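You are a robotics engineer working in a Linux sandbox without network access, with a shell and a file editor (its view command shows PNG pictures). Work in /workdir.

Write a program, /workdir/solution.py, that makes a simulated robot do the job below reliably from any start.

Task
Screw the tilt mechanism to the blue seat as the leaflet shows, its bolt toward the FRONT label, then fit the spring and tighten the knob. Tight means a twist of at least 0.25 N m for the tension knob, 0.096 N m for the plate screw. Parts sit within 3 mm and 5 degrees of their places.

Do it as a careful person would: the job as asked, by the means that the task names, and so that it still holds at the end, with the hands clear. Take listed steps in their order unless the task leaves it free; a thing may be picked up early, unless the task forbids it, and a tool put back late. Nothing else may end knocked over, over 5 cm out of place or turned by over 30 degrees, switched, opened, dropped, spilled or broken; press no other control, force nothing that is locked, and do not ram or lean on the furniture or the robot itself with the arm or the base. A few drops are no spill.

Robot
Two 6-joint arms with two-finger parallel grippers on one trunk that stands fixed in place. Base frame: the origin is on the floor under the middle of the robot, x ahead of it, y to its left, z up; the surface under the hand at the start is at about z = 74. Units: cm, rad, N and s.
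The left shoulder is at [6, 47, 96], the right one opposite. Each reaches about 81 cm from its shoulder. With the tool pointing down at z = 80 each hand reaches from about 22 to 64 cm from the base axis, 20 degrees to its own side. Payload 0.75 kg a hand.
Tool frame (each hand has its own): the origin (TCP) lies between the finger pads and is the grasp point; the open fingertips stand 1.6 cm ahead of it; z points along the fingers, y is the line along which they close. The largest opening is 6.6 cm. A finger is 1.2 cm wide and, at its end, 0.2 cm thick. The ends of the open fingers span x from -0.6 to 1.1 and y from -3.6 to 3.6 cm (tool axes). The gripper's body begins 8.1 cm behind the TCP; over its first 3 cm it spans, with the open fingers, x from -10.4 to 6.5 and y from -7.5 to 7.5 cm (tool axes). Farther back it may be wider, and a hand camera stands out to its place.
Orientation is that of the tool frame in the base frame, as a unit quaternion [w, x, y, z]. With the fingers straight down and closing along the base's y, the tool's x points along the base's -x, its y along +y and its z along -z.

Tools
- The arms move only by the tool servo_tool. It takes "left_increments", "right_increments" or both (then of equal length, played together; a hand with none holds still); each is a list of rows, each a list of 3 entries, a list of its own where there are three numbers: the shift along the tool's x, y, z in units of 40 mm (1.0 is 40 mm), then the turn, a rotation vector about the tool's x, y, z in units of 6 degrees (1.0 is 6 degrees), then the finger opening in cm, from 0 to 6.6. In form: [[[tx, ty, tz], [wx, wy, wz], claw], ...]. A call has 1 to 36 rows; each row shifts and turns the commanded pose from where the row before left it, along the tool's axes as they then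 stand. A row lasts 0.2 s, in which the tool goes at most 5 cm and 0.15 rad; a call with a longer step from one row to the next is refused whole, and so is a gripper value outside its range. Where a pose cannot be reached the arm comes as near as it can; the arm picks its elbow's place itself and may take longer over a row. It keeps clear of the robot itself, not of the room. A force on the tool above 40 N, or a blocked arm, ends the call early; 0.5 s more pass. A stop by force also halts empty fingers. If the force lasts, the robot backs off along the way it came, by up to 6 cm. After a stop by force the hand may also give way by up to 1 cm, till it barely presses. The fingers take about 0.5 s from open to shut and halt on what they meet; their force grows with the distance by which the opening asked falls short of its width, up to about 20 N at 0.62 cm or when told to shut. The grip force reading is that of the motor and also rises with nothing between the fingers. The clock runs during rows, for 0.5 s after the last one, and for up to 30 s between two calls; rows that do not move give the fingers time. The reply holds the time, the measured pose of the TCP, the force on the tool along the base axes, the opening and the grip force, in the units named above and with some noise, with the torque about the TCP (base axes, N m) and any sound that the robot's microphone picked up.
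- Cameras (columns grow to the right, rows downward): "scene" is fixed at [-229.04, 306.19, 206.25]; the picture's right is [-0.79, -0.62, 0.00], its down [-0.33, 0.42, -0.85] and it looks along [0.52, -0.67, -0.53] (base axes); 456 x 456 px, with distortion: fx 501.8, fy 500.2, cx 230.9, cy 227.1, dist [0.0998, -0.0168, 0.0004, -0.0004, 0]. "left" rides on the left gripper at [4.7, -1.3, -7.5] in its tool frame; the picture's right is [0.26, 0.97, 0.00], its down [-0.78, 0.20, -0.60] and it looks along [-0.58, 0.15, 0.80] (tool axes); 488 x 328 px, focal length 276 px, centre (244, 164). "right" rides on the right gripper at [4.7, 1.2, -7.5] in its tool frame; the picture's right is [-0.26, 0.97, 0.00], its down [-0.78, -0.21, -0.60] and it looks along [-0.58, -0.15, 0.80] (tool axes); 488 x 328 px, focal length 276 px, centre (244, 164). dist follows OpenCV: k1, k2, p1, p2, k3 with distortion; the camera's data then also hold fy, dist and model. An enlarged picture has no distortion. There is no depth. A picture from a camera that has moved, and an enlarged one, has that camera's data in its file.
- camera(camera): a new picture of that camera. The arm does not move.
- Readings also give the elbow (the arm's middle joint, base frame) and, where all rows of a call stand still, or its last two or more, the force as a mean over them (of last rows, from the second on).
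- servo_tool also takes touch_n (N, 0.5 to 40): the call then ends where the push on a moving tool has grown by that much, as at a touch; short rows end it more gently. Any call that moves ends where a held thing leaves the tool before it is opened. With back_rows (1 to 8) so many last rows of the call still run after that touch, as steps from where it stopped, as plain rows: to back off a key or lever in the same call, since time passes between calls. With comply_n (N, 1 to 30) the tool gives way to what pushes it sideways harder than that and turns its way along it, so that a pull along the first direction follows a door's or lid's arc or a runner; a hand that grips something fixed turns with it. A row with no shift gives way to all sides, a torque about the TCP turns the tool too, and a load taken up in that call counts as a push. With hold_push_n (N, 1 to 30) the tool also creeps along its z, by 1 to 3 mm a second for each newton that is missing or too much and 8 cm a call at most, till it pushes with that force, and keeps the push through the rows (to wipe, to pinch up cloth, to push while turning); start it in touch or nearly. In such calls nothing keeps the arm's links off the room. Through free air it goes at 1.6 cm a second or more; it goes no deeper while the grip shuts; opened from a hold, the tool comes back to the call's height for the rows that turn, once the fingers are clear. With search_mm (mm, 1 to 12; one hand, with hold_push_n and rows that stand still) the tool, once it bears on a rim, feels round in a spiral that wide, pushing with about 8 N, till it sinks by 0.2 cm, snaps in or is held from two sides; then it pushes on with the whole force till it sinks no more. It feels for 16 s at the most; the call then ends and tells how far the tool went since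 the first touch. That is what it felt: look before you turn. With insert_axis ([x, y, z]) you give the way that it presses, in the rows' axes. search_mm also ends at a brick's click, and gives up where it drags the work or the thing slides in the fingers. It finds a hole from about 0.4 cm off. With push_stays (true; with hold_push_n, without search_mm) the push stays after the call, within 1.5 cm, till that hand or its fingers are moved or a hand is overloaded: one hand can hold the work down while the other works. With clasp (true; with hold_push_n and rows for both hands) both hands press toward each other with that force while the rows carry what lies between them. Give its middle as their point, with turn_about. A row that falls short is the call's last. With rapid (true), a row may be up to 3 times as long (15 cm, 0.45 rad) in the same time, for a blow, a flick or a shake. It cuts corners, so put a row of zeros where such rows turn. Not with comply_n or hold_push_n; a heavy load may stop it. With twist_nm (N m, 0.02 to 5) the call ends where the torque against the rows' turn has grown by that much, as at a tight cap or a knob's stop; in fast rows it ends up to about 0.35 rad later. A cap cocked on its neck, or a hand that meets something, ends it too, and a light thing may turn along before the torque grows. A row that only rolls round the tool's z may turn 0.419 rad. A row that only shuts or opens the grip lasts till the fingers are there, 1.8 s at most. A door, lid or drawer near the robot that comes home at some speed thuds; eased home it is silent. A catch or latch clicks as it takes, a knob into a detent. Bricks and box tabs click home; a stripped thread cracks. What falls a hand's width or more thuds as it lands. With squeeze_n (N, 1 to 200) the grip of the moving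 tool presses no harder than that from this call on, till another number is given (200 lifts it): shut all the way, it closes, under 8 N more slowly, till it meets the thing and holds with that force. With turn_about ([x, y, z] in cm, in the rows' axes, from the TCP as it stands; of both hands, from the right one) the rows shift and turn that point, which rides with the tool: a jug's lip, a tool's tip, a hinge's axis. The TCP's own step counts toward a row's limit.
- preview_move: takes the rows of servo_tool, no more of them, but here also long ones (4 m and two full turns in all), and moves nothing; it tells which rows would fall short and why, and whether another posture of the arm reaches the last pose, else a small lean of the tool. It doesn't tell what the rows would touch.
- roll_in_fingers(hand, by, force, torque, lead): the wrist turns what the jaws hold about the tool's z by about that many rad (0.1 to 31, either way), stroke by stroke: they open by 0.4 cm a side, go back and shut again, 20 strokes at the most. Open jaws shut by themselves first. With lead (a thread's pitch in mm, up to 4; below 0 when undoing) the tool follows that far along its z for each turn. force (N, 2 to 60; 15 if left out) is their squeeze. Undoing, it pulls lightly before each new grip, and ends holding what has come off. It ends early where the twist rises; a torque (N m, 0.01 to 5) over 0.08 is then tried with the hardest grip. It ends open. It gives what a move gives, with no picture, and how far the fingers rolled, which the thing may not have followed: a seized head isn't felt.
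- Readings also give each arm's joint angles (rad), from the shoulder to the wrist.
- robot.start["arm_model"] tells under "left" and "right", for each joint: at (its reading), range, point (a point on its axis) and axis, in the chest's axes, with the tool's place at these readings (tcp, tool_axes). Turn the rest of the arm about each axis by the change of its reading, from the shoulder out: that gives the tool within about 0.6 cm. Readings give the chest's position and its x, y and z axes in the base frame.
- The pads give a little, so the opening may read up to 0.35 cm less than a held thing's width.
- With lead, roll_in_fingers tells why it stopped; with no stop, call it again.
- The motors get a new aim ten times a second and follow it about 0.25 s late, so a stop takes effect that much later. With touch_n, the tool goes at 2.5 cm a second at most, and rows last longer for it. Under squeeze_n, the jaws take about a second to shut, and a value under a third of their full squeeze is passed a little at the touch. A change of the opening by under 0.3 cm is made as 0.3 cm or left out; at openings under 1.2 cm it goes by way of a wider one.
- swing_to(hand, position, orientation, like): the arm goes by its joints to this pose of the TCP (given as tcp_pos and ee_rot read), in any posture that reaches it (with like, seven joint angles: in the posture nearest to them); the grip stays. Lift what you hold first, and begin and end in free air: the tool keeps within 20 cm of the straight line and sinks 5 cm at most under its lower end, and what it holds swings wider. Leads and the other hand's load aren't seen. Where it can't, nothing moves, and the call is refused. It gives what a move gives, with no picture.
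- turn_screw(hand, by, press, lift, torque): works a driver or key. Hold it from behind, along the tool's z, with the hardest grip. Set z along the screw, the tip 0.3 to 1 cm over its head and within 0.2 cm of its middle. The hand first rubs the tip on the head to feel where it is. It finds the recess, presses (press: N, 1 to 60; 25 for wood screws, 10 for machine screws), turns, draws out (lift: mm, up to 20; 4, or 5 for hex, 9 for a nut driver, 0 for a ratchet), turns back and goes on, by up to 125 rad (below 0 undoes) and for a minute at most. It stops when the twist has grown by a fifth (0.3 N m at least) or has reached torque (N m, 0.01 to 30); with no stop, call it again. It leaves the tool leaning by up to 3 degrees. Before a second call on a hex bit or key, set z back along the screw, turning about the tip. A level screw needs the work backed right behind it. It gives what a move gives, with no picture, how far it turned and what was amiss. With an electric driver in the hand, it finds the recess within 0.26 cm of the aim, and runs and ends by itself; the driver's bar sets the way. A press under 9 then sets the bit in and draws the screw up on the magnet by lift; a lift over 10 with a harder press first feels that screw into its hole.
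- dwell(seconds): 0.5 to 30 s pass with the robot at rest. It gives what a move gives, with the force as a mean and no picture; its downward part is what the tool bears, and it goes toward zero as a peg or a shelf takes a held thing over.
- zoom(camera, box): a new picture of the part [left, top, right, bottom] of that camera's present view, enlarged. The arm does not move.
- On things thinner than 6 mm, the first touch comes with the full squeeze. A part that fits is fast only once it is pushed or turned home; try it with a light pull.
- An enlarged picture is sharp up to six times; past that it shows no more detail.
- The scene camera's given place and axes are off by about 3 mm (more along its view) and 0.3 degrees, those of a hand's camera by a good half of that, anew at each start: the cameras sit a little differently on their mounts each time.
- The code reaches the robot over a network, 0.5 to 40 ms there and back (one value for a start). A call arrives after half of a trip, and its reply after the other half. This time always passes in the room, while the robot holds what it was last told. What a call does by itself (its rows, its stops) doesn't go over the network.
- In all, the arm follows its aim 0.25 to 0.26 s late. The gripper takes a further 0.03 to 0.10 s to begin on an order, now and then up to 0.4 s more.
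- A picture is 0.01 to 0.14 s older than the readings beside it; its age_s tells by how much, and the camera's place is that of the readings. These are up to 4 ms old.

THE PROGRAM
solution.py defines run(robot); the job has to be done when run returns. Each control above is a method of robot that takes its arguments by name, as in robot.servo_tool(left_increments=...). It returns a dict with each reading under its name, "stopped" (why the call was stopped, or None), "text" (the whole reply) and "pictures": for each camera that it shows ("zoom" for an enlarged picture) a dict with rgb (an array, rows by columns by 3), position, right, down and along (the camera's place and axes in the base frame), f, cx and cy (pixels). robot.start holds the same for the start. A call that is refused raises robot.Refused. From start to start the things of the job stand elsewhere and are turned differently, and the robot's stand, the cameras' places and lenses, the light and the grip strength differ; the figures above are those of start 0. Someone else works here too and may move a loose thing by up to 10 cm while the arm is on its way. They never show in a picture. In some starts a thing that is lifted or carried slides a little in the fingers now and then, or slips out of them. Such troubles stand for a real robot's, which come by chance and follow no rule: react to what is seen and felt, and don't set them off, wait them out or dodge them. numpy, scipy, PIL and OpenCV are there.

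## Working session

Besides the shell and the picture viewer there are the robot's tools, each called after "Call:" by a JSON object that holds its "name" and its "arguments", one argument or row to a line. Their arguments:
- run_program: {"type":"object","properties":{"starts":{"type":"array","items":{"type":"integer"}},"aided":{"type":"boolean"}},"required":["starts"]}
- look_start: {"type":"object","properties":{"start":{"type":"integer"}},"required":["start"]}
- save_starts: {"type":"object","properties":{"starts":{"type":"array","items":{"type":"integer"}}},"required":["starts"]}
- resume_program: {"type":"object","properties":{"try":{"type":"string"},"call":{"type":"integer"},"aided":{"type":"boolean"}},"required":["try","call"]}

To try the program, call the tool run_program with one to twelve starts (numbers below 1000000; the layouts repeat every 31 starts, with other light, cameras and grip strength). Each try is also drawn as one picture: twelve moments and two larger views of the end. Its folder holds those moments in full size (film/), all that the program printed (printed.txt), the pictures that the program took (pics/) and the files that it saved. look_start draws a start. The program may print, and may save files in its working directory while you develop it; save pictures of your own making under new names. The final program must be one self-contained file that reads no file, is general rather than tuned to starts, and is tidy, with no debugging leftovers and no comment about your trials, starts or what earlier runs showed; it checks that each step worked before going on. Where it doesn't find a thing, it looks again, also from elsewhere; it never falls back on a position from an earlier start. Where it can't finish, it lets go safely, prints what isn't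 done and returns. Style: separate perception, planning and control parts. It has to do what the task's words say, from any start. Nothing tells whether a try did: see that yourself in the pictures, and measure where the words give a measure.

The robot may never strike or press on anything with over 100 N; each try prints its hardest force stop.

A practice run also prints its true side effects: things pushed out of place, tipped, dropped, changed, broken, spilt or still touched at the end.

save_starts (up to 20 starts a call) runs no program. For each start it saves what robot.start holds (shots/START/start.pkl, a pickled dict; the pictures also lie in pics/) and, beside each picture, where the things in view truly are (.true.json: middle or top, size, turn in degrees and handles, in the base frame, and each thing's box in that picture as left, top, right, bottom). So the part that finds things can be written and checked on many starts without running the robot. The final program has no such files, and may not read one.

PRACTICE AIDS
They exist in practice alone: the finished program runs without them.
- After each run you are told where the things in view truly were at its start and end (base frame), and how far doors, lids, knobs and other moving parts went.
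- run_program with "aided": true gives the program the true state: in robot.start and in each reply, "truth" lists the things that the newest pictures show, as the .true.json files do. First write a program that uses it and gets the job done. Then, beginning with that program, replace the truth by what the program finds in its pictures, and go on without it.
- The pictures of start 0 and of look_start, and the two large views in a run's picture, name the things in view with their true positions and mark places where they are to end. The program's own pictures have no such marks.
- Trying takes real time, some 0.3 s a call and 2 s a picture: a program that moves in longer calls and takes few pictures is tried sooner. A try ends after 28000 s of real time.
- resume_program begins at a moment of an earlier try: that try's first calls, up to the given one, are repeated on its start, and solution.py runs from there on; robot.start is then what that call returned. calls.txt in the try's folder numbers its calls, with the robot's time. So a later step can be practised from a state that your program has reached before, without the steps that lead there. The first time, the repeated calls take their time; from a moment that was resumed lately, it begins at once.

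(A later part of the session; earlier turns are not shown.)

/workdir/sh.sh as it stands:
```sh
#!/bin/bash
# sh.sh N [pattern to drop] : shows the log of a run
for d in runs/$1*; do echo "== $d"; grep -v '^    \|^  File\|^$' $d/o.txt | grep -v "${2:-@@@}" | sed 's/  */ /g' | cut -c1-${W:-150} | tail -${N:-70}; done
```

```bash
cd /workdir; ./sh.sh 071; ls runs/071_start0/pics | tail -30; cat src/50_control.py
```

```text
== runs/071_start0
#806 bolt 0.55 [-0.12 -0.04 0. ]
#810 take spring [ 0.573 0.541 -0.616] [ 0.229 0.754 -0.616] None
#829 take spring [ 0.573 0.54 -0.616] [ 0.229 0.754 -0.616] None
#847 take spring [ 0.573 0.541 -0.616] [ 0.229 0.754 -0.616] None
#865 take spring [ 0.573 0.541 -0.616] [ 0.229 0.754 -0.616] None
#888 take spring [ 0.574 0.54 -0.616] [ 0.229 0.754 -0.616] None
#908 take spring [ 0.574 0.54 -0.616] [ 0.229 0.754 -0.616] None
#918 Traceback (most recent call last):
<run_path>.Failure: the spring could not be gripped
#918 real 106 s, 117 calls
912_right.json
912_right.png
916_right.json
916_right.png
922_right.json
922_right.png
927_right.json
927_right.png
931_right.json
931_right.png
937_right.json
937_right.png
941_right.json
941_right.png
946_right.json
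946_right.png
951_right.json
951_right.png
955_right.json
955_right.png
959_right.json
959_right.png
967_right.json
967_right.png
971_right.json
971_right.png
974_right.json
974_right.png
977_right.json
977_right.png

# ======================================================================================
# Control
# ======================================================================================

class Dropped(Failure):
    """What a hand held has left it."""


class Bumped(Failure):
    """A move was ended by something in its way."""


class Tight(Failure):
    """A turn was ended by the twist against it."""


class NoPath(Failure):
    """No free way leads to a posture."""


class Link:
    """The connection to the robot; keeps the newest readings."""

    def __init__(self, robot):
        self.robot = robot
        self.reading = robot.start
        self.at_rest = True
        self.clicks = 0

    def call(self, tool, **arguments):
        reply = getattr(self.robot, tool)(**arguments)
        self.clicks += "heard: click" in reply["text"]
        if "left_tcp_pos" in reply:
            self.reading = reply
            self.at_rest = tool == "dwell"
        return reply


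class Hand:
    """Moves one arm, making up for the sag and the friction of its soft joints."""

    OPEN = 6.6
    STIFFNESS = np.array([70.0, 270.0, 200.0, 55.0, 150.0, 30.0]) * 100   # N cm per rad
    SAG = np.array([0.0, 3.1, 2.5, 11.0, 7.0, 0.0]) / 1000                # rad per N m of the arm's weight
    FRICTION = np.array([2.8, 2.3, 2.0, 2.5, 3.3, 2.8]) / 1000            # rad by which a moving joint trails
    GRIND = np.array([0.0, 1.7, 1.8, 8.0, 1.5, 0.0]) / 1000               # more of that per N m that it bears

    def __init__(self, link, name, obstacles):
        self.link = link
        self.name = name
        self.arm = Arm(name, link.robot.start)
        self.body = Body(self.arm)
        self.planner = Planner(self.body, obstacles)
        self.opening = self.OPEN
        self.bias = np.zeros(6)
        self._joints = None, None
        self.lag = np.zeros(6)
        self.pivot = None
        self.command = self.origin = self.q

    # ---- readings

    @property
    def q(self):
        if self._joints[0] is not self.link.reading:
            self._joints = self.link.reading, self.arm.joints_of(self.link.reading)
        return self._joints[1]

    @property
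    def pose(self):
        return self.arm.tool(self.q)

    @property
    def gap(self):
        return self.link.reading[self.name + "_finger_gap"]

    def cover(self):
        """Centres and radii of spheres that cover the arm and its gripper."""
        centres, radii = self.body.spheres(self.q, load=False)
        return centres[0], radii

    def rest(self, seconds=0.5):
        """Stands still; gives the mean force on the tool."""
        reply = self._check(self.link.call("dwell", seconds=seconds))
        return np.array(reply.get(self.name + "_mean force", reply[self.name + "_force"]))

    # ---- single calls

    def _check(self, reply):
        if reply["stopped"]:
            self.command = self.q
            kind = Dropped if "left the tool" in reply["stopped"] else Tight if "twist" in reply["stopped"] else Bumped
            raise kind(f"{self.name} hand: {reply['stopped']}")
        return reply

    def aim(self, command, splits=3):
        """Sends the joints straight to a command."""
        pose = self.arm.chain(command)[0]
        try:
            reply = self.link.call("swing_to", hand=self.name, position=pose.p.tolist(),
                                   orientation=np.roll(Rotation.from_matrix(pose.R).as_quat(), 1).tolist(),
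                                   like=np.insert(command, 2, 0.0).tolist())
        except self.link.robot.Refused as refusal:
            if not splits:
                raise Failure(f"{self.name} hand: {refusal}")
            self.aim((self.command + command) / 2, splits - 1)
            return self.aim(command, splits - 1)
        self.command = np.array(command)
        return self._check(reply)

    def play(self, rows, **options):
        for i in range(0, len(rows), 36):
            reply = self._check(self.link.call("servo_tool", **{self.name + "_increments": rows[i:i + 36]}, **options))
        return reply

    def grip(self, opening, rows=3, **options):
        """Opens or shuts the fingers; gives the gap."""
        self.opening = opening
        self.play([[[0, 0, 0], [0, 0, 0], opening]] * rows, **options)
        self.body.opening = self.gap
        return self.gap

    def picture(self, around=None, span=None):
        """A picture of this hand's camera; with a point and a span (cm), enlarged to show that much round it."""
        if not self.link.at_rest:
            self.rest()
        view = View(self.arm, self.q, self.gap)
        zoom = 1.0 if around is None else min(6.0, SIZE[1] * view.grain(around) / span)
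        if zoom < 1.2:
            reply = self.link.call("camera", camera=self.name)
        else:
            corner = np.clip(view.project(around) - SIZE / zoom / 2, 0, SIZE - SIZE / zoom)
            reply = self.link.call("zoom", camera=self.name, box=[*corner.tolist(), *(corner + SIZE / zoom).tolist()])
        return View(self.arm, self.q, self.gap, next(iter(reply["pictures"].values())), self.planner.other.cover())

    # ---- moves

    def offset(self, q, sense, point=(0.0, 0.0, 0.0), push=(0.0, 0.0, 0.0)):
        """By how much to overshoot a posture when the joints move in a sense and a point of the tool pushes."""
        own = self.arm.weight(q)
        extra = (self.arm.jacobian(q)[2] * self.body.weight + self.arm.jacobian(q, point)[:3].T @ push)
        friction = self.FRICTION + self.GRIND * np.abs(own - extra / 100)
        return self.bias - self.SAG * own + extra / self.STIFFNESS + sense * friction

    def move(self, q):
        """A straight joint move."""
        self.origin = self.q
        self.aim(q + self.offset(q, np.clip((q - self.q) / 0.003, -1, 1)))

    def lead(self, commands, **options):
        """Sends the joints smoothly through close-set commands, the first being the present one."""
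        poses, rows = [self.arm.chain(q)[0] for q in commands], []
        for i, (a, b) in enumerate(zip(poses, poses[1:])):
            ease = 2 if i in (0, len(poses) - 2) else 1
            parts = ease * math.ceil(max(norm(b.p - a.p) / 3, norm(log_rot(a.R.T @ b.R)) / 0.12, 0.1))
            for k in range(parts):
                step = a.toward(b, k / parts).inverse() @ a.toward(b, (k + 1) / parts)
                rows.append([(step.p / 4).tolist(), (log_rot(step.R) / deg(6)).tolist(), self.opening])
        self.command = commands[-1]
        self.play(rows, **options)

    def follow(self, path, **options):
        """Goes smoothly through close-set postures, the first being the present one."""
        self.lead([self.command] + [b + self.offset(b, np.clip((b - a) / 0.002, -1, 1)) for a, b in zip(path, path[1:])],
                  **options)

    def travel(self, goal, ignore=()):
        """Goes to a posture by a planned path; a hand that holds something heavy keeps its tilt."""
        steady = self.body.weight > 5
        path = self.planner.route(self.q, goal, steady, ignore)
        if path is None:
            raise NoPath(f"no free path for the {self.name} hand")
        self.bias *= 0.5
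        for a, b in zip(path, path[1:]):
            if steady:
                self.follow(self.planner.leg(a, b, steady))
            else:
                parts = math.ceil(max(self.planner.distance(a, b) / 45, np.abs(b - a).max() / 1.6, 0.1))
                for q in np.linspace(a, b, parts + 1)[1:]:
                    self.move(q)

    def visit(self, goal):
        """Tries to travel to a posture that is not essential; after a bump the arm goes back. Tells if it got there."""
        try:
            self.travel(goal)
        except NoPath:
            return False
        except Bumped:
            self.move(self.origin)
            return False
        return True

    def posture(self, pose, swivel=False):
        """The posture for a pose close by. An overloaded shoulder stays if the held thing may turn about a pivot instead."""
        if self.pivot is not None and self.body.overloaded(self.q)[0] and pose.p[2] > self.pose.p[2] - 2:
            return self.arm.without_shoulder(self.q, pose, self.pivot, swivel)
        q = self.arm.solve(pose, self.q, 0.0)
        if q is None or np.abs(q - self.q).max() > 1.0:
            raise Failure(f"the {self.name} hand cannot reach {pose.p.round(1)} from where it is")
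        return q

    def rate(self, goal, way):
        """How the joints turn for each cm that the tool comes along a way up to a pose."""
        return (self.posture(goal) - self.posture(goal.shifted(-0.1 * way))) / 0.1

    def slide(self, goal, step=1.5):
        """Goes to a pose along a straight line."""
        path = self.planner.line(self.q, goal, step)
        if path is None:
            raise Failure(f"the {self.name} hand cannot reach {goal.p.round(1)} in a straight line")
        self.follow(path)

    def approach(self, goal, point=(0.0, 0.0, 0.0), way=-UP, within=0.04, tries=8):
        """Comes up to a pose along a way, again and again, until a point of the tool lands true."""
        rate = self.rate(goal, way)
        sense = np.where(rate < 0, -1.0, 1.0)
        for attempt in range(tries):
            q = self.posture(goal)
            back = q - sense * np.clip(np.abs(rate), 0.012, 0.1)
            self.aim(back + self.offset(back, -sense))
            self.aim(q + self.offset(q, sense))
            self.bias += (q - self.q) / (attempt + 1.2)
            miss = self.pose(point) - goal(point)
            aside = norm(miss - way * (miss @ way))
            if aside < within * (1 + 0.1 * attempt) and abs(miss @ way) < 0.15:
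                break
        self.lag = self.command - q
        return aside

    def advance(self, goal, point=(0.0, 0.0, 0.0), press=0.0):
        """Goes on after an approach, with the joints trailing as they did there. A point of the tool may press down (N)."""
        q = self.posture(goal)
        self.aim(q + self.lag - press * self.arm.jacobian(q, point)[2] / self.STIFFNESS)
        return (self.pose(point) - goal(point))[2]

    def step(self, goal, way=-UP):
        """A short move along a way."""
        q = self.posture(goal)
        self.aim(q + self.offset(q, np.clip(self.rate(goal, way) / 0.002, -1, 1)))

    def rise(self, *heights):
        """Goes straight up to these heights over where it is, step by step."""
        begin = self.pose
        for height in heights:
            self.step(begin.shifted(height * UP), UP)

    def shove(self, point, way, distance, room=2.0):
        """Pushes what a point of the tool meets within room by a distance, then backs off. Gives how far that went.

        The arm is a soft spring: it is wound up in steps no longer than what is left to go, so nothing overshoots.
        """
        begin, J = self.pose, self.arm.jacobian(self.q, point)
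        give = way @ J[:3] @ (J[:3].T @ way / self.STIFFNESS)
        sense = np.clip(np.linalg.solve(J, np.r_[way, 0, 0, 0]) / 0.002, -1, 1)
        wound = gone = moved = 0.0
        touch = None
        while moved < distance - 0.03 and wound / give < 15 and (touch is not None or gone < room):
            step = float(np.clip(0.7 * (distance - moved), 0.07, 0.6)) if wound / give > 2 else min(0.25, 2 * give)
            q = self.posture(begin.shifted((gone + step) * way))
            self.aim(q + self.offset(q, sense, point, wound / give * way))
            went = (self.pose(point) - begin(point)) @ way - gone
            gone, wound = gone + went, wound + step - went
            touch = None if wound < max(0.7 * give, 0.14) else gone if touch is None else touch
            moved = 0.0 if touch is None or wound / give < 2 else gone - touch - 0.04
            print('      shove F %.1f step %.2f went %.3f moved %.2f' % (wound / give, step, went, moved), (self.pose(point) - begin(point) - gone * way).round(2))
        self.step(begin.shifted(gone * way), -way)
        self.step(begin.shifted((gone - 0.8) * way), -way)
        return moved

    def relax(self):
        """Stops pushing on whatever the hand touches."""
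        self.aim(self.q + self.offset(self.q, np.zeros(6)))

    def hold(self, spheres, frame, weight=0.0, pivots=False):
        """Notes that the hand now holds a thing that lies at a frame, and if it may turn about that frame's vertical."""
        self.pivot = self.pose.inverse()(frame.p) if pivots else None
        spheres = np.array(spheres, float)
        self.body.load = np.c_[(self.pose.inverse() @ frame)(spheres[:, :3]), spheres[:, 3]]
        self.body.weight = weight

    def release(self, opening):
        self.body.load, self.body.weight, self.pivot = np.zeros((0, 4)), 0.0, None
        self.grip(opening)
```

```bash
cd /workdir; cat src/60_task.py src/25_parts.py
```

```text
# ======================================================================================
# The job
# ======================================================================================

class Bench:
    """The two hands, what is known of the things, and the ways to look at them."""

    MIDDLE = np.array([50.0, 2.0, Seat.TOP])
    UNSEEN = ("unseen on the left", "unseen on the right")

    def __init__(self, robot):
        self.link = Link(robot)
        self.obstacles = {
            "table": [Box([12, -300, 0], [300, 300, TABLE])],
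            "wall": [Box([-50, -300, 0], [300, -61, 300])],
            "seat": [Box([18, -25, TABLE], [85, 30, Seat.TOP])],
            "leaflet": [Box([62, -40, TABLE], [300, 40, 103])],
            "unseen on the left": [Box([25, 18, TABLE], [90, 62, 86])],
            "unseen on the right": [Box([15, -52, TABLE], [90, -12, 80]), Box([40, -52, TABLE], [90, -20, 98])]}
        self.left, self.right = (Hand(self.link, name, self.obstacles) for name in ("left", "right"))
        self.left.planner.other, self.right.planner.other = self.right, self.left
        self.seat = None
        self.places = {}
        self.heads = [None] * 4

    def other(self, hand):
        return hand.planner.other

    def park(self, hand):
        """Takes an empty hand out of the other one's way."""
        spot = hand.arm.shoulder + [26, -hand.arm.side * 2, 16]
        hand.travel(hand.arm.solve(Pose(spot, DOWN), np.zeros(6)))

    def make_room(self, hand, goal):
        """Parks the other hand if it is near this one's way."""
        way, other = np.linspace(hand.q, goal, 8), self.other(hand)
        if Planner.gaps(*hand.body.spheres(way), *other.body.spheres(other.q)).min() < 10:
            self.park(other)

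    def watch(self, hand, points, distance, slant, times=1, views=4, ignore=()):
        """Goes from vantage to vantage until each point has been shown so many times; yields at each."""
        points, ignore = points.reshape(-1, 3), self.UNSEEN + tuple(ignore)
        postures = [q for k in hand.planner.random.integers(len(points), size=6) for q in hand.planner.vantages(
            (points[k] + points.mean(0)) / 2, distance, slant, 10)]
        shown = np.array([hand.planner.in_sight(q, points, ignore) for q in postures]).reshape(-1, len(points))
        wanted, eyes = np.full(len(points), times), []
        for _ in range(views):
            gains = (shown * (wanted > 0)).mean(1) / max((wanted > 0).mean(), 0.2)
            for i, q in enumerate(postures):
                sight = unit(hand.arm.camera(q).p - points.mean(0))
                likeness = max((max(0.0, 1 - norm(sight - eye) / 0.6) for eye in eyes), default=0.0)
                gains[i] *= (1 - 0.7 * likeness) / (1 + hand.planner.distance(q, hand.q) / 500)
            if not postures or gains.max() < 0.1:
                return
            best = int(gains.argmax())
            if hand.visit(postures[best]):
                eyes.append(unit(hand.arm.camera(hand.q).p - points.mean(0)))
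                wanted -= shown[best]
                yield
            shown[best] = False

    # ---- loose things

    def note(self, kind, pose):
        self.places[kind] = pose
        self.obstacles[kind.NAME] = [Box(low, high, pose) for low, high in kind.BOXES]

    def survey(self, hand, centre, half, ignore=()):
        """Pictures that together show a square of the table or the seat."""
        region = centre + grid(np.linspace(-1, 1, 9), np.linspace(-1, 1, 9)) * np.r_[np.ones(2) * half, 0] + UP
        return [hand.picture() for _ in self.watch(hand, region, (30, 44), (0, deg(40)), 2, 7, ignore)]

    def find(self, hand, kind, centres, half):
        """Looks for a thing within half of one of some centres, from ever new places."""
        for attempt in range(3):
            views = self.survey(hand, centres[0], half + 3 * attempt, [kind.NAME])
            for centre in centres if views else ():
                pose = locate(views, kind, centre, half + 6 + 3 * attempt)
                if pose is not None:
                    return self.note(kind, pose)
        raise Failure(f"the {kind.NAME} was not found")

    def inspect(self, hand, spot, finder, ignore=(), views=2):
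        """Shows a finder enlarged pictures of a spot from nearly above, from new places until it finds something."""
        for _ in self.watch(hand, spot + grid([-1, 1], [-1, 1], 0.3), (14, 24), (0, deg(25)), views, views, ignore):
            found = finder(hand.picture(spot, 3.5))
            if found is not None:
                return found
        return None

    def survey_tools(self):
        """Finds the things that lie to the right of the seat."""
        centre = np.array([self.seat.p[0] + 1, -29.0, TABLE])
        self.park(self.left)
        views, kinds = [], [ToolBlock, ScrewBlock, Spring, Knob]
        for attempt in range(4):
            views += self.survey(self.right, centre, np.array([24, 14]) + 3 * attempt)
            for kind in kinds:
                pose = None if kind in self.places else locate(views, kind, centre, 27 + 3 * attempt)
                if pose is not None:
                    self.note(kind, pose)
            if all(kind in self.places for kind in kinds):
                self.obstacles[Driver.NAME] = [Box([-7, -3, 0], [7, 3, 23], self.places[ToolBlock])]
                del self.obstacles["unseen on the right"]
                return
        raise Failure("not found: " + ", ".join(kind.NAME for kind in kinds if kind not in self.places))

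    def check(self, kind, views, half=1.5):
        """Finds a thing at about its noted place. Gives how far it has shifted, or None if it is not there."""
        old = self.places[kind]
        pose = locate(views, kind, old.p, half, old.yaw, 0.25)
        if pose is None:
            return None
        self.note(kind, pose)
        return norm(pose.p - old.p)

    # ---- the seat, and the arms' errors

    def set_seat(self, pose):
        self.seat = pose
        self.obstacles["seat"] = [Box([-18, -19, -5.8], [18, 19, 0], pose)]
        self.obstacles["leaflet"] = [Box([pose.p[0] + behind, pose.p[1] - 38, TABLE], [300, pose.p[1] + 38, top])
                                     for behind, top in ((20, 79), (23, 86), (26, 102))]

    def spot_seat(self, hand):
        """Finds the seat's inserts anywhere before the robot."""
        region = self.MIDDLE + grid(np.linspace(-17, 17, 7), np.linspace(-14, 14, 7))
        for _ in self.watch(hand, region, (34, 46), (0, deg(45)), times=6, views=8, ignore=("leaflet",)):
            seat = seat_from_nuts(find_nuts(hand.picture(), self.MIDDLE, 34))
            if seat is not None:
                return seat
        raise Failure("the seat's inserts were not found")

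    def calibrate(self):
        """Looks at the seat's inserts from many postures, to learn the seat's place and both arms' errors."""
        self.park(self.right)
        for _ in range(3):
            self.set_seat(self.spot_seat(self.left))
            calibration = Calibration([self.left.arm, self.right.arm])
            for hand in (self.left, self.right):
                self.park(self.other(hand))
                holes = self.seat(Seat.HOLES)
                postures = hand.planner.vantages(self.seat.p, (24, 40), (0, deg(62)), 50, margin=4.5)
                for hole in holes:
                    postures += hand.planner.vantages(hole, (14, 22), (0, deg(62)), 8, margin=4.5)
                for q in hand.planner.in_order(hand.q, calibration.telling(hand.arm, postures, holes, 12)):
                    if hand.visit(q):
                        view = hand.picture()
                        if calibration.add(view, self.seat, find_nuts(view, self.seat.p, 18)):
                            self.seat, errors = calibration.solve(self.seat)
            views = [view for view, _, _ in calibration.sightings]
            side = label_side(views, self.seat)
            if side and min(sum(view.arm is arm for view in views) for arm in calibration.arms) >= 8 \
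                    and np.percentile(errors, 90) < 1.2:
                self.set_seat(self.seat @ Pose(R=rot_z(0 if side > 0 else math.pi)))
                return errors
        raise Failure("the pictures of the seat do not agree")


# ---- the things: their sizes, and the edges by which they are known

TABLE = 74.0


def grid(xs, ys, z=0.0):
    return np.array([[(x, y, z) for x in xs] for y in ys])


class Seat:
    """Frame: the middle of the inserts, on the upturned underside; x toward the FRONT label."""

    TOP = TABLE + 5.8
    HOLES = np.array([[10.5, 7.5, 0], [-10.5, 7.5, 0], [-10.5, -7.5, 0], [10.5, -7.5, 0]])
    NUT = [Outline.circle([0, 0, 0], 0.92), Outline.circle([0, 0, 0], 0.29, -1, count=24),
           Outline.circle([0, 0, 0], 0.92, shade=warmth, count=24)]
    LABEL = grid(np.linspace(12.8, 15.2, 7), np.linspace(-3.5, 3.5, 15))


def mirrored(quarter):
    """A polygon from its corners in the first quadrant."""
    half = np.vstack([quarter, np.array(quarter)[::-1] * [-1, 1]])
    return np.vstack([half, -half])


class Mechanism:
    """Frame: the middle of the holes, on the plate's underside; x toward the bolt."""

    NAME, STEP, PERIOD, SCORE, SHARE = "tilt mechanism", 0.3, 2 * math.pi, 0.35, 0.35
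    PLATE, HOLE = 0.28, 0.367
    BOLT = np.array([5.5, 0.0, 9.76])
    BOLT_END = [Outline.circle([0, 0, 0], 0.4, count=70, glossy=True)]
    RIM = Outline.polygon(mirrored([(11.52, 0.5), (11.65, 3.3), (12.0, 6.0), (12.0, 8.3), (11.5, 8.9), (9.3, 8.9),
                                    (8.7, 8.2), (8.05, 6.85), (6.8, 5.6), (4.6, 4.8), (0.5, 4.64)]),
                          PLATE, -1, 0.6, depth=-PLATE)
    MARKS = [Outline.rectangle((-10.0, -2.3), (-8.0, 2.3), PLATE), Outline.circle([-2.2, 0, 5.08], 1.9, count=32),
             Outline.circle([-2.2, 0, 5.08], 1.5, -1, count=32)]
    EDGES = [RIM] + MARKS
    BOXES = [((-12, -9, 0), (12, 9, 0.3)), ((-4.7, -2.8, 0), (8.2, 2.8, 4.0)), ((-4.1, -1.9, 0), (-0.3, 1.9, 5.1)),
             ((5.0, -0.5, 0), (6.0, 0.5, 9.8)), ((-5.5, 0, 0), (0.5, 19.7, 3.2))]
    SPHERES = ([(x, y, 0.6, 0.6) for x in (-11.4, 11.4) for y in (-8.3, -3, 3, 8.3)]
               + [(x, 0, 2.5, 2.8) for x in (-3, 2, 6)] + [(5.5, 0, 9, 0.8), (-2.5, 11, 2.3, 1), (-2.5, 17.5, 2.3, 2.2)])
    WEIGHT, WIDTH = 11.0, 5.57
    GRIPS = [Pose([0.3, 0, z], leaning(0, deg(lean))) for z, lean in ((2.3, 0), (2.3, 12), (2.6, 25), (3.0, 38))]
    # Places on the housing's walls that a fingertip can push, and the way of the push.
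    PUSHES = np.array([[(x, -2.8, 3.0), (0, 1, 0)] for x in (-3.9, 0.8, 3.0, 7.4)]
                      + [[(x, 2.8, 3.0), (0, -1, 0)] for x in (1.5, 7.4)]
                      + [[(x, y, 3.0), (way, 0, 0)] for x, way in ((-4.7, 1), (8.2, -1)) for y in (-1.9, 0, 1.9)]
                      + [[(x, 2.8 * side, 3.0), unit((way, -side, 0))] for x, way in ((-4.7, 1), (8.2, -1)) for side in (-1, 1)])
    MIDDLE_OF_WEIGHT, GYRATION = np.array([0.8, 0.6, 0.0]), 8.0


class ScrewBlock:
    NAME, STEP, PERIOD, SCORE, SHARE = "screw block", 0.25, math.pi, 0.25, 0.4
    EDGES = [Outline.rectangle((-7.5, -2.2), (7.5, 2.2), 2.0, shade=redness, depth=2.0)]
    HEADS = np.array([[x, 0, 3.15] for x in (-5.25, -1.75, 1.75, 5.25)])
    BOXES = [((-7.5, -2.2, 0), (7.5, 2.2, 2.0)), ((-5.8, -0.5, 0), (5.8, 0.5, 3.15))]


class Screw:
    """Frame: the middle of the head's top."""

    TIP = np.array([0.0, 0.0, -2.0])
    WIDTH = 1.0
    STANDING = Seat.TOP + 1.3
    ON_PLATE = [Outline.circle([0, 0, 0], 0.41, count=70), Outline.circle([0, 0, -0.13], 0.525, count=70, glossy=True)]
    ON_WOOD = [Outline.circle([0, 0, -0.13], 0.525, -1, count=90, shade=redness)]
    SPHERES = [(0, 0, -0.3, 0.55), (0, 0, -1.6, 0.4)]

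    @staticmethod
    def pinch(head, R):
        """The tool's pose that holds the head by the lower corner of the fingertips."""
        return Pose(head - 0.25 * UP - R @ [-0.33 * R[2, 0], 0.0, 1.3], R)


class Spring:
    NAME, STEP, PERIOD, SCORE, SHARE = "spring", 0.12, 0, 0.4, 0.3
    HEIGHT = 4.0
    EDGES = [Outline.circle([0, 0, 3.8], 1.05, -1), Outline.circle([0, 0, 3.8], 1.5, -1, shade=warmth, depth=-3.6)]
    BOXES = [((-1.5, -1.5, 0), (1.5, 1.5, HEIGHT))]
    SPHERES = [(0, 0, 1, 1.8), (0, 0, 3, 1.8)]
    GRIP, OPENING, WIDTHS, SEATED = 2.7, 5.0, (2.6, 3.15), Seat.TOP + 4.05


class Knob:
    NAME, STEP, PERIOD, SCORE, SHARE = "tension knob", 0.15, 0, 0.55, 0.5
    HEIGHT = 4.8
    EDGES = [Outline.circle([0, 0, HEIGHT], 2.08), Outline.circle([0, 0, HEIGHT], 0.42, -1, count=24)]
    BOXES = [((-2.6, -2.6, 0), (2.6, 2.6, HEIGHT))]
    SPHERES = [(0, 0, 2.4, 3.3)]
    GRIP, OPENING, WIDTHS, SEATED = 3.4, 6.6, (4.3, 5.5), Seat.TOP + 6.25
    PITCH, TRAVEL = 0.125, 0.75


class ToolBlock:
    """Frame: x toward the electric driver's hole."""

    NAME, STEP, PERIOD, SCORE, SHARE = "tool block", 0.3, math.pi, 0.2, 0.3
    EDGES = [Outline.rectangle((-9.5, -3.5), (9.5, 3.5), 7.0, shade=redness, depth=7.0, spacing=0.4)]
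    HOLE = np.array([4.2, 0.0, 0.6])
    MOUTH = [Outline.circle([0, 0, 0], 0.6, -1, count=80)]
    BOXES = [((-9.5, -3.5, 0), (9.5, 3.5, 7.0)), ((-6.0, -1.8, 0), (-2.4, 1.8, 19.7))]


class Driver:
    """Frame: the tip of the bit."""

    NAME, STEP, PERIOD, SCORE, SHARE = "electric screwdriver", 0.08, math.pi / 2, 0.3, 0.35
    LENGTH = 22.0
    EDGES = [Outline.polygon(mirrored([(0.5, 0.08), (0.08, 0.08), (0.08, 0.5)]), LENGTH, -1, 0.08, shade=warmth),
             Outline.rectangle((-2.05, -2.05), (2.05, 2.05), LENGTH - 0.2, shade=warmth, depth=10.5)]
    BOXES = [((-2.1, -2.6, 8.6), (2.1, 2.1, LENGTH)), ((-0.4, -0.4, 0), (0.4, 0.4, 9))]
    SPHERES = [(0, 0, z, 2.6) for z in (12.5, 16, 19.8)] + [(0, 0, 10, 2.2)] + [(0, 0, z, 0.5) for z in (0.5, 2, 3.5, 5, 6.5)]
    WEIGHT, WIDTH = 3.5, 4.16

    @staticmethod
    def grip(height, face):
        """A grip from the side with the camera on top, from where it sees the bit."""
        return Pose(height * UP, leaning(face * math.pi / 2, deg(76), math.pi))

    @staticmethod
    def body(eye):
        """The sides and the lower edge of the yellow body as they show from an eye before one of its faces."""
        front = np.round(unit(eye * [1, 1, 0]))
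        side = np.cross(UP, front)
        a, b = (1.45 * (front + k * side) + 11.85 * UP for k in (-1, 1))
        return [Outline.flank(start, end, 0.65, eye, toward, shade=yellowness)
                for start, end, toward in ((a, a + 9 * UP, -side), (b, b + 9 * UP, side), (a, b, front))]

    @staticmethod
    def bit(eye):
        """The end of the bit and the side of it that the way bar leaves free, as they show from such an eye."""
        front = np.round(unit(eye * [1, 1, 0]))
        side = unit(eye * [1, 1, 0] - front * (eye @ front))
        end = Outline.circle([0, 0, 0.95], 0.3, count=70)
        return [end.part(end.outward @ unit(2 * front + side) > -0.1),
                Outline.flank(0.95 * UP, 2 * UP, 0.3, eye, side, 0.1), Outline.flank(2.2 * UP, 5 * UP, 0.33, eye, side)]
```

```bash
cd /workdir; cat src/20_vision.py; cat src/30_perception.py
```

```text
# ======================================================================================
# Perception
# ======================================================================================

FOCAL = 275.5
SIZE = np.array([488.0, 328.0])


class View:
    """A picture of a hand's camera. Its place follows the arm's calibration."""

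    FINGER = np.array([(x, y, z) for xs, ys, z in (((-0.6, 0.6), (-0.05, 0.3), 1.7), ((-2.0, 2.4), (-0.05, 2.0), -2.8),
                                                   ((-2.8, 3.3), (-0.05, 2.6), -4.6), ((-2.8, 3.3), (-0.05, 2.6), -6.2))
                       for x in xs for y in ys])
    FINGER_FACES = ConvexHull(FINGER).equations

    def __init__(self, arm, q, gap, picture=None, spheres=None):
        """spheres are the centres and radii that cover the other arm."""
        self.arm = arm
        self.q = q
        self.gap = gap
        self.spheres = spheres
        self.f, self.centre = FOCAL, SIZE / 2
        self._clear = None
        if picture is not None:
            self.rgb = picture["rgb"].astype(np.float32)
            self.f, self.centre = picture["f"], np.array([picture["cx"], picture["cy"]])

    @property
    def pose(self):
        return self.arm.camera(self.q)

    def project(self, points):
        local = self.pose.inverse()(points)
        return local[..., :2] / np.maximum(local[..., 2:], 0.1) * self.f + self.centre

    def rays(self, pixels):
        flat = (np.asarray(pixels, float) - self.centre) / self.f
        return np.concatenate([flat, np.ones_like(flat[..., :1])], axis=-1) @ self.pose.R.T

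    def on_level(self, pixels, z):
        """Where the pixels' rays meet a level plane."""
        rays, eye = self.rays(pixels), self.pose.p
        return eye + rays * (z - eye[2]) / rays[..., 2:]

    def shows(self, points, border=1.0, slack=0.1):
        """Which points lie in the picture and not behind a finger or the other arm."""
        pixels = self.project(points)
        seen = ((pixels > border) & (pixels < SIZE - border)).all(-1)
        eye = self.arm.mount.p
        sight = self.arm.tool(self.q).inverse()(points) - eye
        for side in (np.array([1, 1, 1]), np.array([1, -1, 1])):
            outside = self.FINGER_FACES[:, :3] @ (eye * side - [0, self.gap / 2, 0]) + self.FINGER_FACES[:, 3] - slack
            rate = (sight * side) @ self.FINGER_FACES[:, :3].T + 1e-9
            crossing = -outside / rate
            seen &= np.where(rate < 0, crossing, 0).max(-1) > np.where(rate > 0, crossing, 1).min(-1).clip(max=1)
        if self.spheres is not None:
            sight, centres = points - self.pose.p, self.spheres[0] - self.pose.p
            along, length = sight @ centres.T, (sight ** 2).sum(-1, keepdims=True)
            share = np.clip(along / length, 0, 1)
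            seen &= ((centres ** 2).sum(1) - 2 * share * along + share ** 2 * length > self.spheres[1] ** 2).all(-1)
        return seen

    def clear(self):
        """A coarse picture of where distant things would show."""
        if self._clear is None:
            pixels = np.dstack(np.meshgrid(np.arange(2, SIZE[0], 4), np.arange(2, SIZE[1], 4)))
            self._clear = self.shows(self.pose.p + 60 * self.rays(pixels), 0, 0.3).astype(np.uint8)
        return self._clear

    def sample(self, points):
        """The colours at a grid of points in space."""
        pixels = (self.project(points) - 0.5).astype(np.float32)
        return cv2.remap(self.rgb, pixels[..., 0], pixels[..., 1], cv2.INTER_CUBIC, borderMode=cv2.BORDER_REPLICATE)

    def grain(self, point):
        """The size of a pixel at a point."""
        return norm(point - self.pose.p) / self.f


def brightness(rgb):
    return np.log(np.maximum(rgb.mean(-1), 0) + 25)


def faint(rgb):
    """Brightness, for edges of little contrast."""
    return 2.5 * brightness(rgb)


def warmth(rgb):
    """High for yellow, orange and wood; near zero for grey, black and steel."""
    return 4 * (rgb[..., 0] - rgb[..., 2]) / (np.maximum(rgb.sum(-1), 0) + 90)


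def redness(rgb):
    """High for wood; near zero for the table, grey and steel."""
    return 12 * (rgb[..., 0] - rgb[..., 1]) / (np.maximum(rgb.sum(-1), 0) + 90)


def yellowness(rgb):
    """High for the electric driver's body; low for the table and wood, near zero for the rest."""
    return (rgb[..., :2].min(-1) - rgb[..., 2]) / 120


class Outline:
    """Points along an edge, with the directions that lead from its higher shade to its lower one.

    A wall of some depth may hang from the edge, facing outward (depth > 0) or inward (depth < 0).
    Where that wall shows, the edge to be seen is its foot. A glossy edge may be brighter on either side.
    """

    def __init__(self, points, outward, shade=brightness, depth=0.0, glossy=False, along=None):
        """along is the direction of an edge that is not level."""
        self.points = np.array(points, float)
        self.outward = np.array(outward, float)
        self.along = np.cross(self.outward, UP) if along is None else np.array(along, float)
        self.shade = shade
        self.depth = depth
        self.glossy = glossy

    def part(self, which):
        return Outline(self.points[which], self.outward[which], self.shade, self.depth, self.glossy)

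    @classmethod
    def circle(cls, centre, radius, sign=1, count=48, **options):
        """A level circle; with sign 1 the shade is higher inside."""
        angles = np.arange(count) * 2 * math.pi / count
        spokes = np.c_[np.cos(angles), np.sin(angles), np.zeros(count)]
        return cls(centre + radius * spokes, sign * spokes, **options)

    @classmethod
    def polygon(cls, corners, z, sign=1, spacing=0.3, **options):
        """A level polygon with its corners counter-clockwise."""
        points, outward = [], []
        for a, b in zip(corners, np.roll(corners, -1, axis=0)):
            count, along = max(1, round(norm(b - a) / spacing)), unit(b - a)
            points += [[*(a + (b - a) * (i + 0.5) / count), z] for i in range(count)]
            outward += [[sign * along[1], -sign * along[0], 0.0]] * count
        return cls(points, outward, **options)

    @classmethod
    def rectangle(cls, low, high, z, **options):
        return cls.polygon(np.array([low, (high[0], low[1]), high, (low[0], high[1])], float), z, **options)

    @classmethod
    def flank(cls, a, b, radius, eye, toward, spacing=0.15, **options):
        """One side of a round bar from a to b, as it shows from an eye: the side that faces toward a direction."""
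        along = unit(np.subtract(b, a))
        sight = np.cross(along, np.cross(a - eye, along))
        side, sine = unit(np.cross(along, sight)), radius / norm(sight)
        outward = side * math.copysign(math.sqrt(1 - sine ** 2), side @ toward) - unit(sight) * sine
        points = np.linspace(a, b, round(norm(np.subtract(b, a)) / spacing)) + radius * outward
        return cls(points, [outward] * len(points), along=along, **options)

    def at(self, pose, eye):
        """The edge as it shows from a point when its thing is at a pose."""
        points, outward = pose(self.points), self.outward @ pose.R.T
        wall = self.depth * ((eye - points) * outward).sum(1) > 0
        return Outline(points - np.outer(wall * abs(self.depth), pose.R[:, 2]), outward, self.shade, along=self.along @ pose.R.T)

    def trace(self, view, reach):
        """For each point: how far outward the edge really lies, how clear it is (0 to 1), and if it is in view."""
        across = np.linalg.norm(view.project(self.points + 0.01 * self.outward) - view.project(self.points), axis=1)
        step = np.maximum(0.005 / np.maximum(across, 1e-6), reach / 30)
        marks = np.arange(-36, 37)
        offsets = step[:, None] * marks
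        strip = self.shade(view.sample(self.points[:, None] + offsets[..., None] * self.outward[:, None]))
        fall = -cv2.sepFilter2D(strip, -1, np.float32([-1, -3, -4, -3, 0, 3, 4, 3, 1]) / 11, np.float32([1]))
        best = np.where(np.abs(offsets) <= np.maximum(reach, step[:, None]), fall, -9)[:, 1:-1].argmax(1) + 1
        before, peak, after = (fall[np.arange(len(best)), best + k] for k in (-1, 0, 1))
        fraction = np.clip((before - after) / np.minimum(2 * (before - 2 * peak + after), -1e-6), -1, 1)
        found = (marks[best] + fraction) * step
        shown = view.shows(self.points + found[:, None] * self.outward, 3, 0.25)
        real = (peak >= before) & (peak >= after) & shown
        return found, real * np.clip(peak / 0.15 - 0.2, 0, 1), shown


def robust_solve(A, b, weights, scale, prior):
    """Least squares that lets go of residuals well beyond scale. Gives the solution and each row's last weight."""
    x = np.zeros(A.shape[1])
    for spread in scale * np.array([30, 10, 5, 3, 2, 1.5, 1, 1, 1]):
        w = weights / (1 + ((A @ x - b) / spread) ** 2) ** 2
        x = np.linalg.solve(A.T @ (A * w[:, None]) + np.diag((scale / np.asarray(prior)) ** 2), A.T @ (w * b))
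    return x, w


def fit_outlines(views, outlines, pose, reach, free="xy", needed=0.6):
    """Moves a pose until its outlines lie on the edges in the views.

    free names what may change: x, y, z, t (turn), a and b (tilts). Gives the pose and the share of the points in
    view that fit; if less than the needed part of them is in view, the lacking ones count as misfits.
    """
    prior = [(3.0 if name in "xyz" else 0.5) if name in free else 1e-7 for name in "xyzabt"] + [0.03] * len(outlines)
    scale = max(0.02, 0.6 * min(view.grain(pose.p) for view in views))
    for share in (1.0, 0.5, 0.25):
        rows, misses, weights, in_view = [], [], [], 0
        for view, (k, outline) in itertools.product(views, enumerate(outlines)):
            placed = outline.at(pose, view.pose.p)
            found, clear, shown = placed.trace(view, max(reach * share, 2.5 * scale))
            sight = placed.points - view.pose.p
            normal = np.cross(placed.along, sight)
            normal *= (np.sign((normal * placed.outward).sum(1)) / np.linalg.norm(normal, axis=1))[:, None]
            slant = (normal * placed.outward).sum(1)
            growth = np.zeros((len(found), len(outlines)))
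            growth[:, k] = 1
            rows.append(np.c_[normal, np.cross(placed.points - pose.p, normal), growth])
            misses.append(found * slant)
            weights.append(clear)
            in_view += shown.sum()
        change, weights = robust_solve(np.vstack(rows), np.concatenate(misses), np.concatenate(weights), scale, prior)
        pose = pose.nudged(change)
    return pose, weights.sum() / max(in_view, needed * len(weights) / len(views))


class Plan:
    """A view redrawn as seen from straight above, on the level of a centre point."""

    def __init__(self, view, centre, half, step):
        cells = math.ceil(half / step)
        size, camera = (2 * cells + 1,) * 2, view.pose
        self.corner, self.step = centre - [cells * step, cells * step, 0], step
        local = camera.R.T @ np.c_[[step, 0, 0], [0, step, 0], self.corner - camera.p]
        rgb, spacing = view.rgb, step / view.grain(centre)
        if spacing > 1.3:
            rgb = cv2.GaussianBlur(rgb, (0, 0), 0.4 * spacing)

        def redrawn(image, shrink, **options):
            f, (cx, cy) = view.f / shrink, view.centre / shrink - 0.5
            return cv2.warpPerspective(image, np.array([[f, 0, cx], [0, f, cy], [0, 0, 1]]) @ local, size, **options)

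        self.rgb = redrawn(rgb, 1, flags=cv2.INTER_CUBIC | cv2.WARP_INVERSE_MAP, borderMode=cv2.BORDER_REPLICATE)
        ahead = local[2, 0] * np.arange(size[0]) + local[2, 1] * np.arange(size[0])[:, None] + local[2, 2] > 1
        self.seen = ahead & (redrawn(view.clear(), 4, flags=cv2.INTER_NEAREST | cv2.WARP_INVERSE_MAP) > 0)
        self.blur = max(1.0, 0.8 * view.grain(centre) / step)

    def slopes(self, shade):
        """The direction of the shade's fall; of unit length where there is a clear edge."""
        image = cv2.GaussianBlur(shade(self.rgb), (0, 0), self.blur)
        gx, gy = (cv2.Sobel(image, -1, *order) * self.blur / 8 for order in ((1, 0), (0, 1)))
        size = np.sqrt(gx ** 2 + gy ** 2 + 0.035 ** 2)
        return -gx / size * self.seen, -gy / size * self.seen


def facing(x, y, glossy):
    """A direction; for glossy edges with its angle doubled, so that opposite directions agree."""
    return (x * x - y * y, 2 * x * y) if glossy else (x, y)


def search(views, outlines, centre, half, step, yaws=(0.0,), count=1, needed=0.6):
    """The places within half of a centre where level outlines match the views best: (score, pose) pairs."""
    rim = math.ceil(max(np.linalg.norm(o.points[:, :2], axis=1).max() for o in outlines) / step) + 1
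    outlines = outlines + [Outline(o.points - abs(o.depth) * UP, o.outward, o.shade) for o in outlines if abs(o.depth) > 1]
    layers = []
    for z, shade, glossy in dict.fromkeys((o.points[0, 2], o.shade, o.glossy) for o in outlines):
        plans = [Plan(view, centre + z * UP, half + rim * step, step) for view in views]
        own = [o for o in outlines if (o.points[0, 2], o.shade, o.glossy) == (z, shade, glossy)]
        maps = [[*facing(*plan.slopes(shade), glossy), plan.seen] for plan in plans]
        layers.append((np.vstack([o.points for o in own]), np.vstack([o.outward for o in own]), glossy,
                       np.sum(maps, axis=0, dtype=np.float32)))
    enough = 1.15 * needed * sum(len(o.points) for o in outlines) * min(len(views), 1.5)
    best = turn = None
    for yaw in yaws:
        sums = 0
        for points, outward, glossy, maps in layers:
            cells = np.round(points @ rot_z(yaw).T / step).astype(int) + rim
            kernels = np.zeros((3, 2 * rim + 1, 2 * rim + 1), np.float32)
            for kernel, values in zip(kernels, [*facing(*(outward @ rot_z(yaw).T).T[:2], glossy), 1.0]):
                np.add.at(kernel, (cells[:, 1], cells[:, 0]), values)
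            sums = sums + np.array([cv2.filter2D(image, -1, kernel)[rim:-rim, rim:-rim]
                                    for image, kernel in zip(maps, kernels)])
        score = (sums[0] + sums[1]) / np.maximum(sums[2], enough)
        turn = np.full(score.shape, yaw) if best is None else np.where(score > best, yaw, turn)
        best = score if best is None else np.maximum(best, score)
    found = []
    for _ in range(count):
        row, column = np.unravel_index(best.argmax(), best.shape)
        offset = (np.array([column, row]) - len(best) // 2) * step
        found.append((float(best[row, column]), Pose(centre + np.r_[offset, 0], rot_z(turn[row, column]))))
        cv2.circle(best, (int(column), int(row)), rim, -1.0, -1)
    return found


# ---- finding the things

def locate(views, kind, centre, half, yaw=None, needed=0.6):
    """Looks for an upright thing of a kind within half of a centre, and near a yaw if that is given."""
    if kind.PERIOD == 0:
        yaws = [0.0]
    else:
        turn = 1.5 * kind.STEP / max(np.linalg.norm(o.points[:, :2], axis=1).max() for o in kind.EDGES)
        yaws = np.arange(0, kind.PERIOD, turn) if yaw is None else yaw + np.arange(-3, 4) * turn
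    fits = [fit_outlines(views, kind.EDGES, pose, 2 * kind.STEP, "xyt" if kind.PERIOD else "xy", needed)
            for score, pose in search(views, kind.EDGES, centre, half, kind.STEP, yaws, 2, needed) if score > kind.SCORE]
    pose, share = max(fits, key=lambda fit: fit[1], default=(None, 0.0))
    return pose if share > kind.SHARE else None


def find_hole(view, centre, half):
    """The middle of a hole in the plate, on the seat's level; None if none shows."""
    top, foot = (Outline.circle([0, 0, z], Mechanism.HOLE, count=90, glossy=True) for z in (Mechanism.PLATE, 0.0))
    far_side = foot.outward @ (view.pose.p - centre) < -0.3 * norm((view.pose.p - centre)[:2])
    score, pose = search([view], [top, foot.part(far_side)], centre, half, 0.015)[0]
    return pose.p if score > 0.36 else None


def find_head(view, centre, half, on_wood):
    """The middle of an upright screw's head, on the level of centre; None if none shows."""
    score, pose = search([view], Screw.ON_WOOD if on_wood else Screw.ON_PLATE, centre, half, 0.02)[0]
    print('      head %.2f' % score, pose.p - centre)
    return pose.p if score > (0.7 if on_wood else 0.45) else None


def find_bolt(view, centre, half):
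    """The middle of the bolt's end; None if it does not show."""
    score, pose = search([view], Mechanism.BOLT_END, centre, half, 0.02)[0]
    print('      bolt %.2f' % score, pose.p - centre)
    return pose.p if score > 0.45 else None


def find_mouth(view, centre, half):
    """The middle of the driver's empty hole in the tool block; None if it does not show."""
    score, pose = search([view], ToolBlock.MOUTH, centre, half, 0.03)[0]
    print('      mouth %.2f' % score, pose.p - centre)
    return pose.p if score > 0.6 else None


def find_held_driver(view, pose):
    """The pose of the driver in the camera's own hand, by its body; None if it is not there."""
    view.gap += 4   # the fingers pass behind the outline
    for reach in (1.2, 0.4, 0.1):
        pose, share = fit_outlines([view], Driver.body(pose.inverse()(view.pose.p)), pose, reach, "xyzabt", 0.3)
    print('      body %.2f' % share)
    return pose if share > 0.3 else None


def find_bit(view, pose):
    """The held driver's pose, sharpened by an enlarged picture of its bit."""
    eye = view.pose.p
    parts = [part.at(pose, eye) for part in Driver.bit(pose.inverse()(eye))]
    sights = np.vstack([part.points for part in parts]) - eye
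    level = (eye - pose.p + sights * (pose.p[2] - eye[2]) / sights[:, 2:]) * [1, 1, 0]
    outline = Outline(level, np.vstack([part.outward for part in parts]), faint, glossy=True)
    score, found = search([view], [outline], pose.p, 0.25, 0.015)[0]
    print('      bit %.2f' % score, pose.inverse()(found.p))
    return Pose(found.p, pose.R) if score > 0.45 else pose


def find_nuts(view, centre, half):
    """The seat's threaded inserts that show in a view, as points on the seat's level."""
    found = []
    for score, pose in search([view], Seat.NUT, centre, half, 0.1, count=6):
        if score > 0.55 and view.shows(Outline.circle(pose.p, 1.0).points, 3, 0.3).all():
            pose, share = fit_outlines([view], Seat.NUT[:2], pose, 0.25)
            if share > 0.55:
                found.append(pose.p)
    return np.array(found).reshape(-1, 3)


def fit_level(model, found):
    """The level pose that brings model points nearest to found points."""
    a, b = model - model.mean(0), found - found.mean(0)
    R = rot_z(math.atan2((a[:, 0] * b[:, 1] - a[:, 1] * b[:, 0]).sum(), (a[:, :2] * b[:, :2]).sum()))
    return Pose(found.mean(0) - R @ model.mean(0), R)


def seat_from_nuts(found):
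    """The seat's pose but for a half turn, from three or four inserts; None if they form no such pattern."""
    for count in (4, 3):
        for chosen in itertools.permutations(found, count):
            for model in (Seat.HOLES[:count], Seat.HOLES[-count:]):
                pose = fit_level(model, np.array(chosen))
                if np.linalg.norm(pose(model) - chosen, axis=1).max() < 1.6:
                    return pose
    return None


def label_side(views, seat):
    """+1 if the yellow FRONT label lies toward the pose's x, -1 if it lies opposite, 0 if that is unclear."""
    shares = []
    for side in (1, -1):
        spots = seat(Seat.LABEL * [side, 1, 1])
        values = np.concatenate([warmth(view.sample(spots))[view.shows(spots, 2, 0.3)] for view in views])
        shares.append((values > 0.7).mean() if len(values) > 30 else None)
    front, back = shares
    if front is None or back is None or abs(front - back) < 0.3:
        return 0
    return 1 if front > back else -1


class Calibration:
    """Fits both arms' errors and the seat's place to sightings of the seat's inserts."""

    def __init__(self, arms):
        self.arms = arms
        self.sightings = []

    def add(self, view, seat, found):
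        """Notes the found inserts that lie near their expected places; gives their number."""
        gaps = np.linalg.norm(seat(Seat.HOLES)[:, None] - found, axis=2)
        pairs = [(k, row.argmin()) for k, row in enumerate(gaps) if len(row) and row.min() < 5]
        if pairs:
            holes, picks = np.array(pairs).T
            self.sightings.append((view, holes, view.project(found[picks])))
        return len(pairs)

    def solve(self, seat):
        """Gives the seat's pose and each view's miss in pixels."""
        size = len(Arm.SPREAD)

        def misses(values):
            for i, arm in enumerate(self.arms):
                arm.calibrate(values[3 + i * size:3 + (i + 1) * size] * Arm.SPREAD)
            holes = seat.nudged(np.array([values[0], values[1], 0, 0, 0, values[2] / 20]))(Seat.HOLES)
            return [view.project(holes[which]) - pixels for view, which, pixels in self.sightings]

        def residuals(values):
            return np.concatenate([miss.ravel() / 0.25 for miss in misses(values)] + [values[:3] / 10, values[3:] / 1.5])

        begin = np.concatenate([np.zeros(3)] + [arm.values / Arm.SPREAD for arm in self.arms])
        values = least_squares(residuals, begin, loss="soft_l1", f_scale=3, max_nfev=30, ftol=1e-5).x
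        errors = np.array([np.abs(miss).max() for miss in misses(values)])
        return seat.nudged(np.array([values[0], values[1], 0, 0, 0, values[2] / 20])), errors

    @staticmethod
    def telling(arm, postures, points, count):
        """Of many postures, the few whose pictures of the points tell most about the arm's errors."""
        values, slopes = arm.values, []
        views = [View(arm, q, 6.6) for q in postures]
        shown = [points[view.shows(points, 20, 0.8)] for view in views]
        for change in np.vstack([np.zeros(len(values)), np.diag(0.1 * Arm.SPREAD)]):
            arm.calibrate(values + change)
            slopes.append([view.project(part).ravel() for view, part in zip(views, shown)])
        arm.calibrate(values)
        gains = [np.array(pixels[1:]) - pixels[0] for pixels in zip(*slopes)]
        gains = [J @ J.T / (0.1 * 0.25) ** 2 for J in gains]
        known, chosen = np.eye(len(values)), []
        for _ in range(min(count, len(gains))):
            chosen.append(max((i for i in range(len(gains)) if i not in chosen),
                              key=lambda i: np.linalg.slogdet(known + gains[i])[1]))
            known = known + gains[chosen[-1]]
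        return [postures[i] for i in chosen]
```

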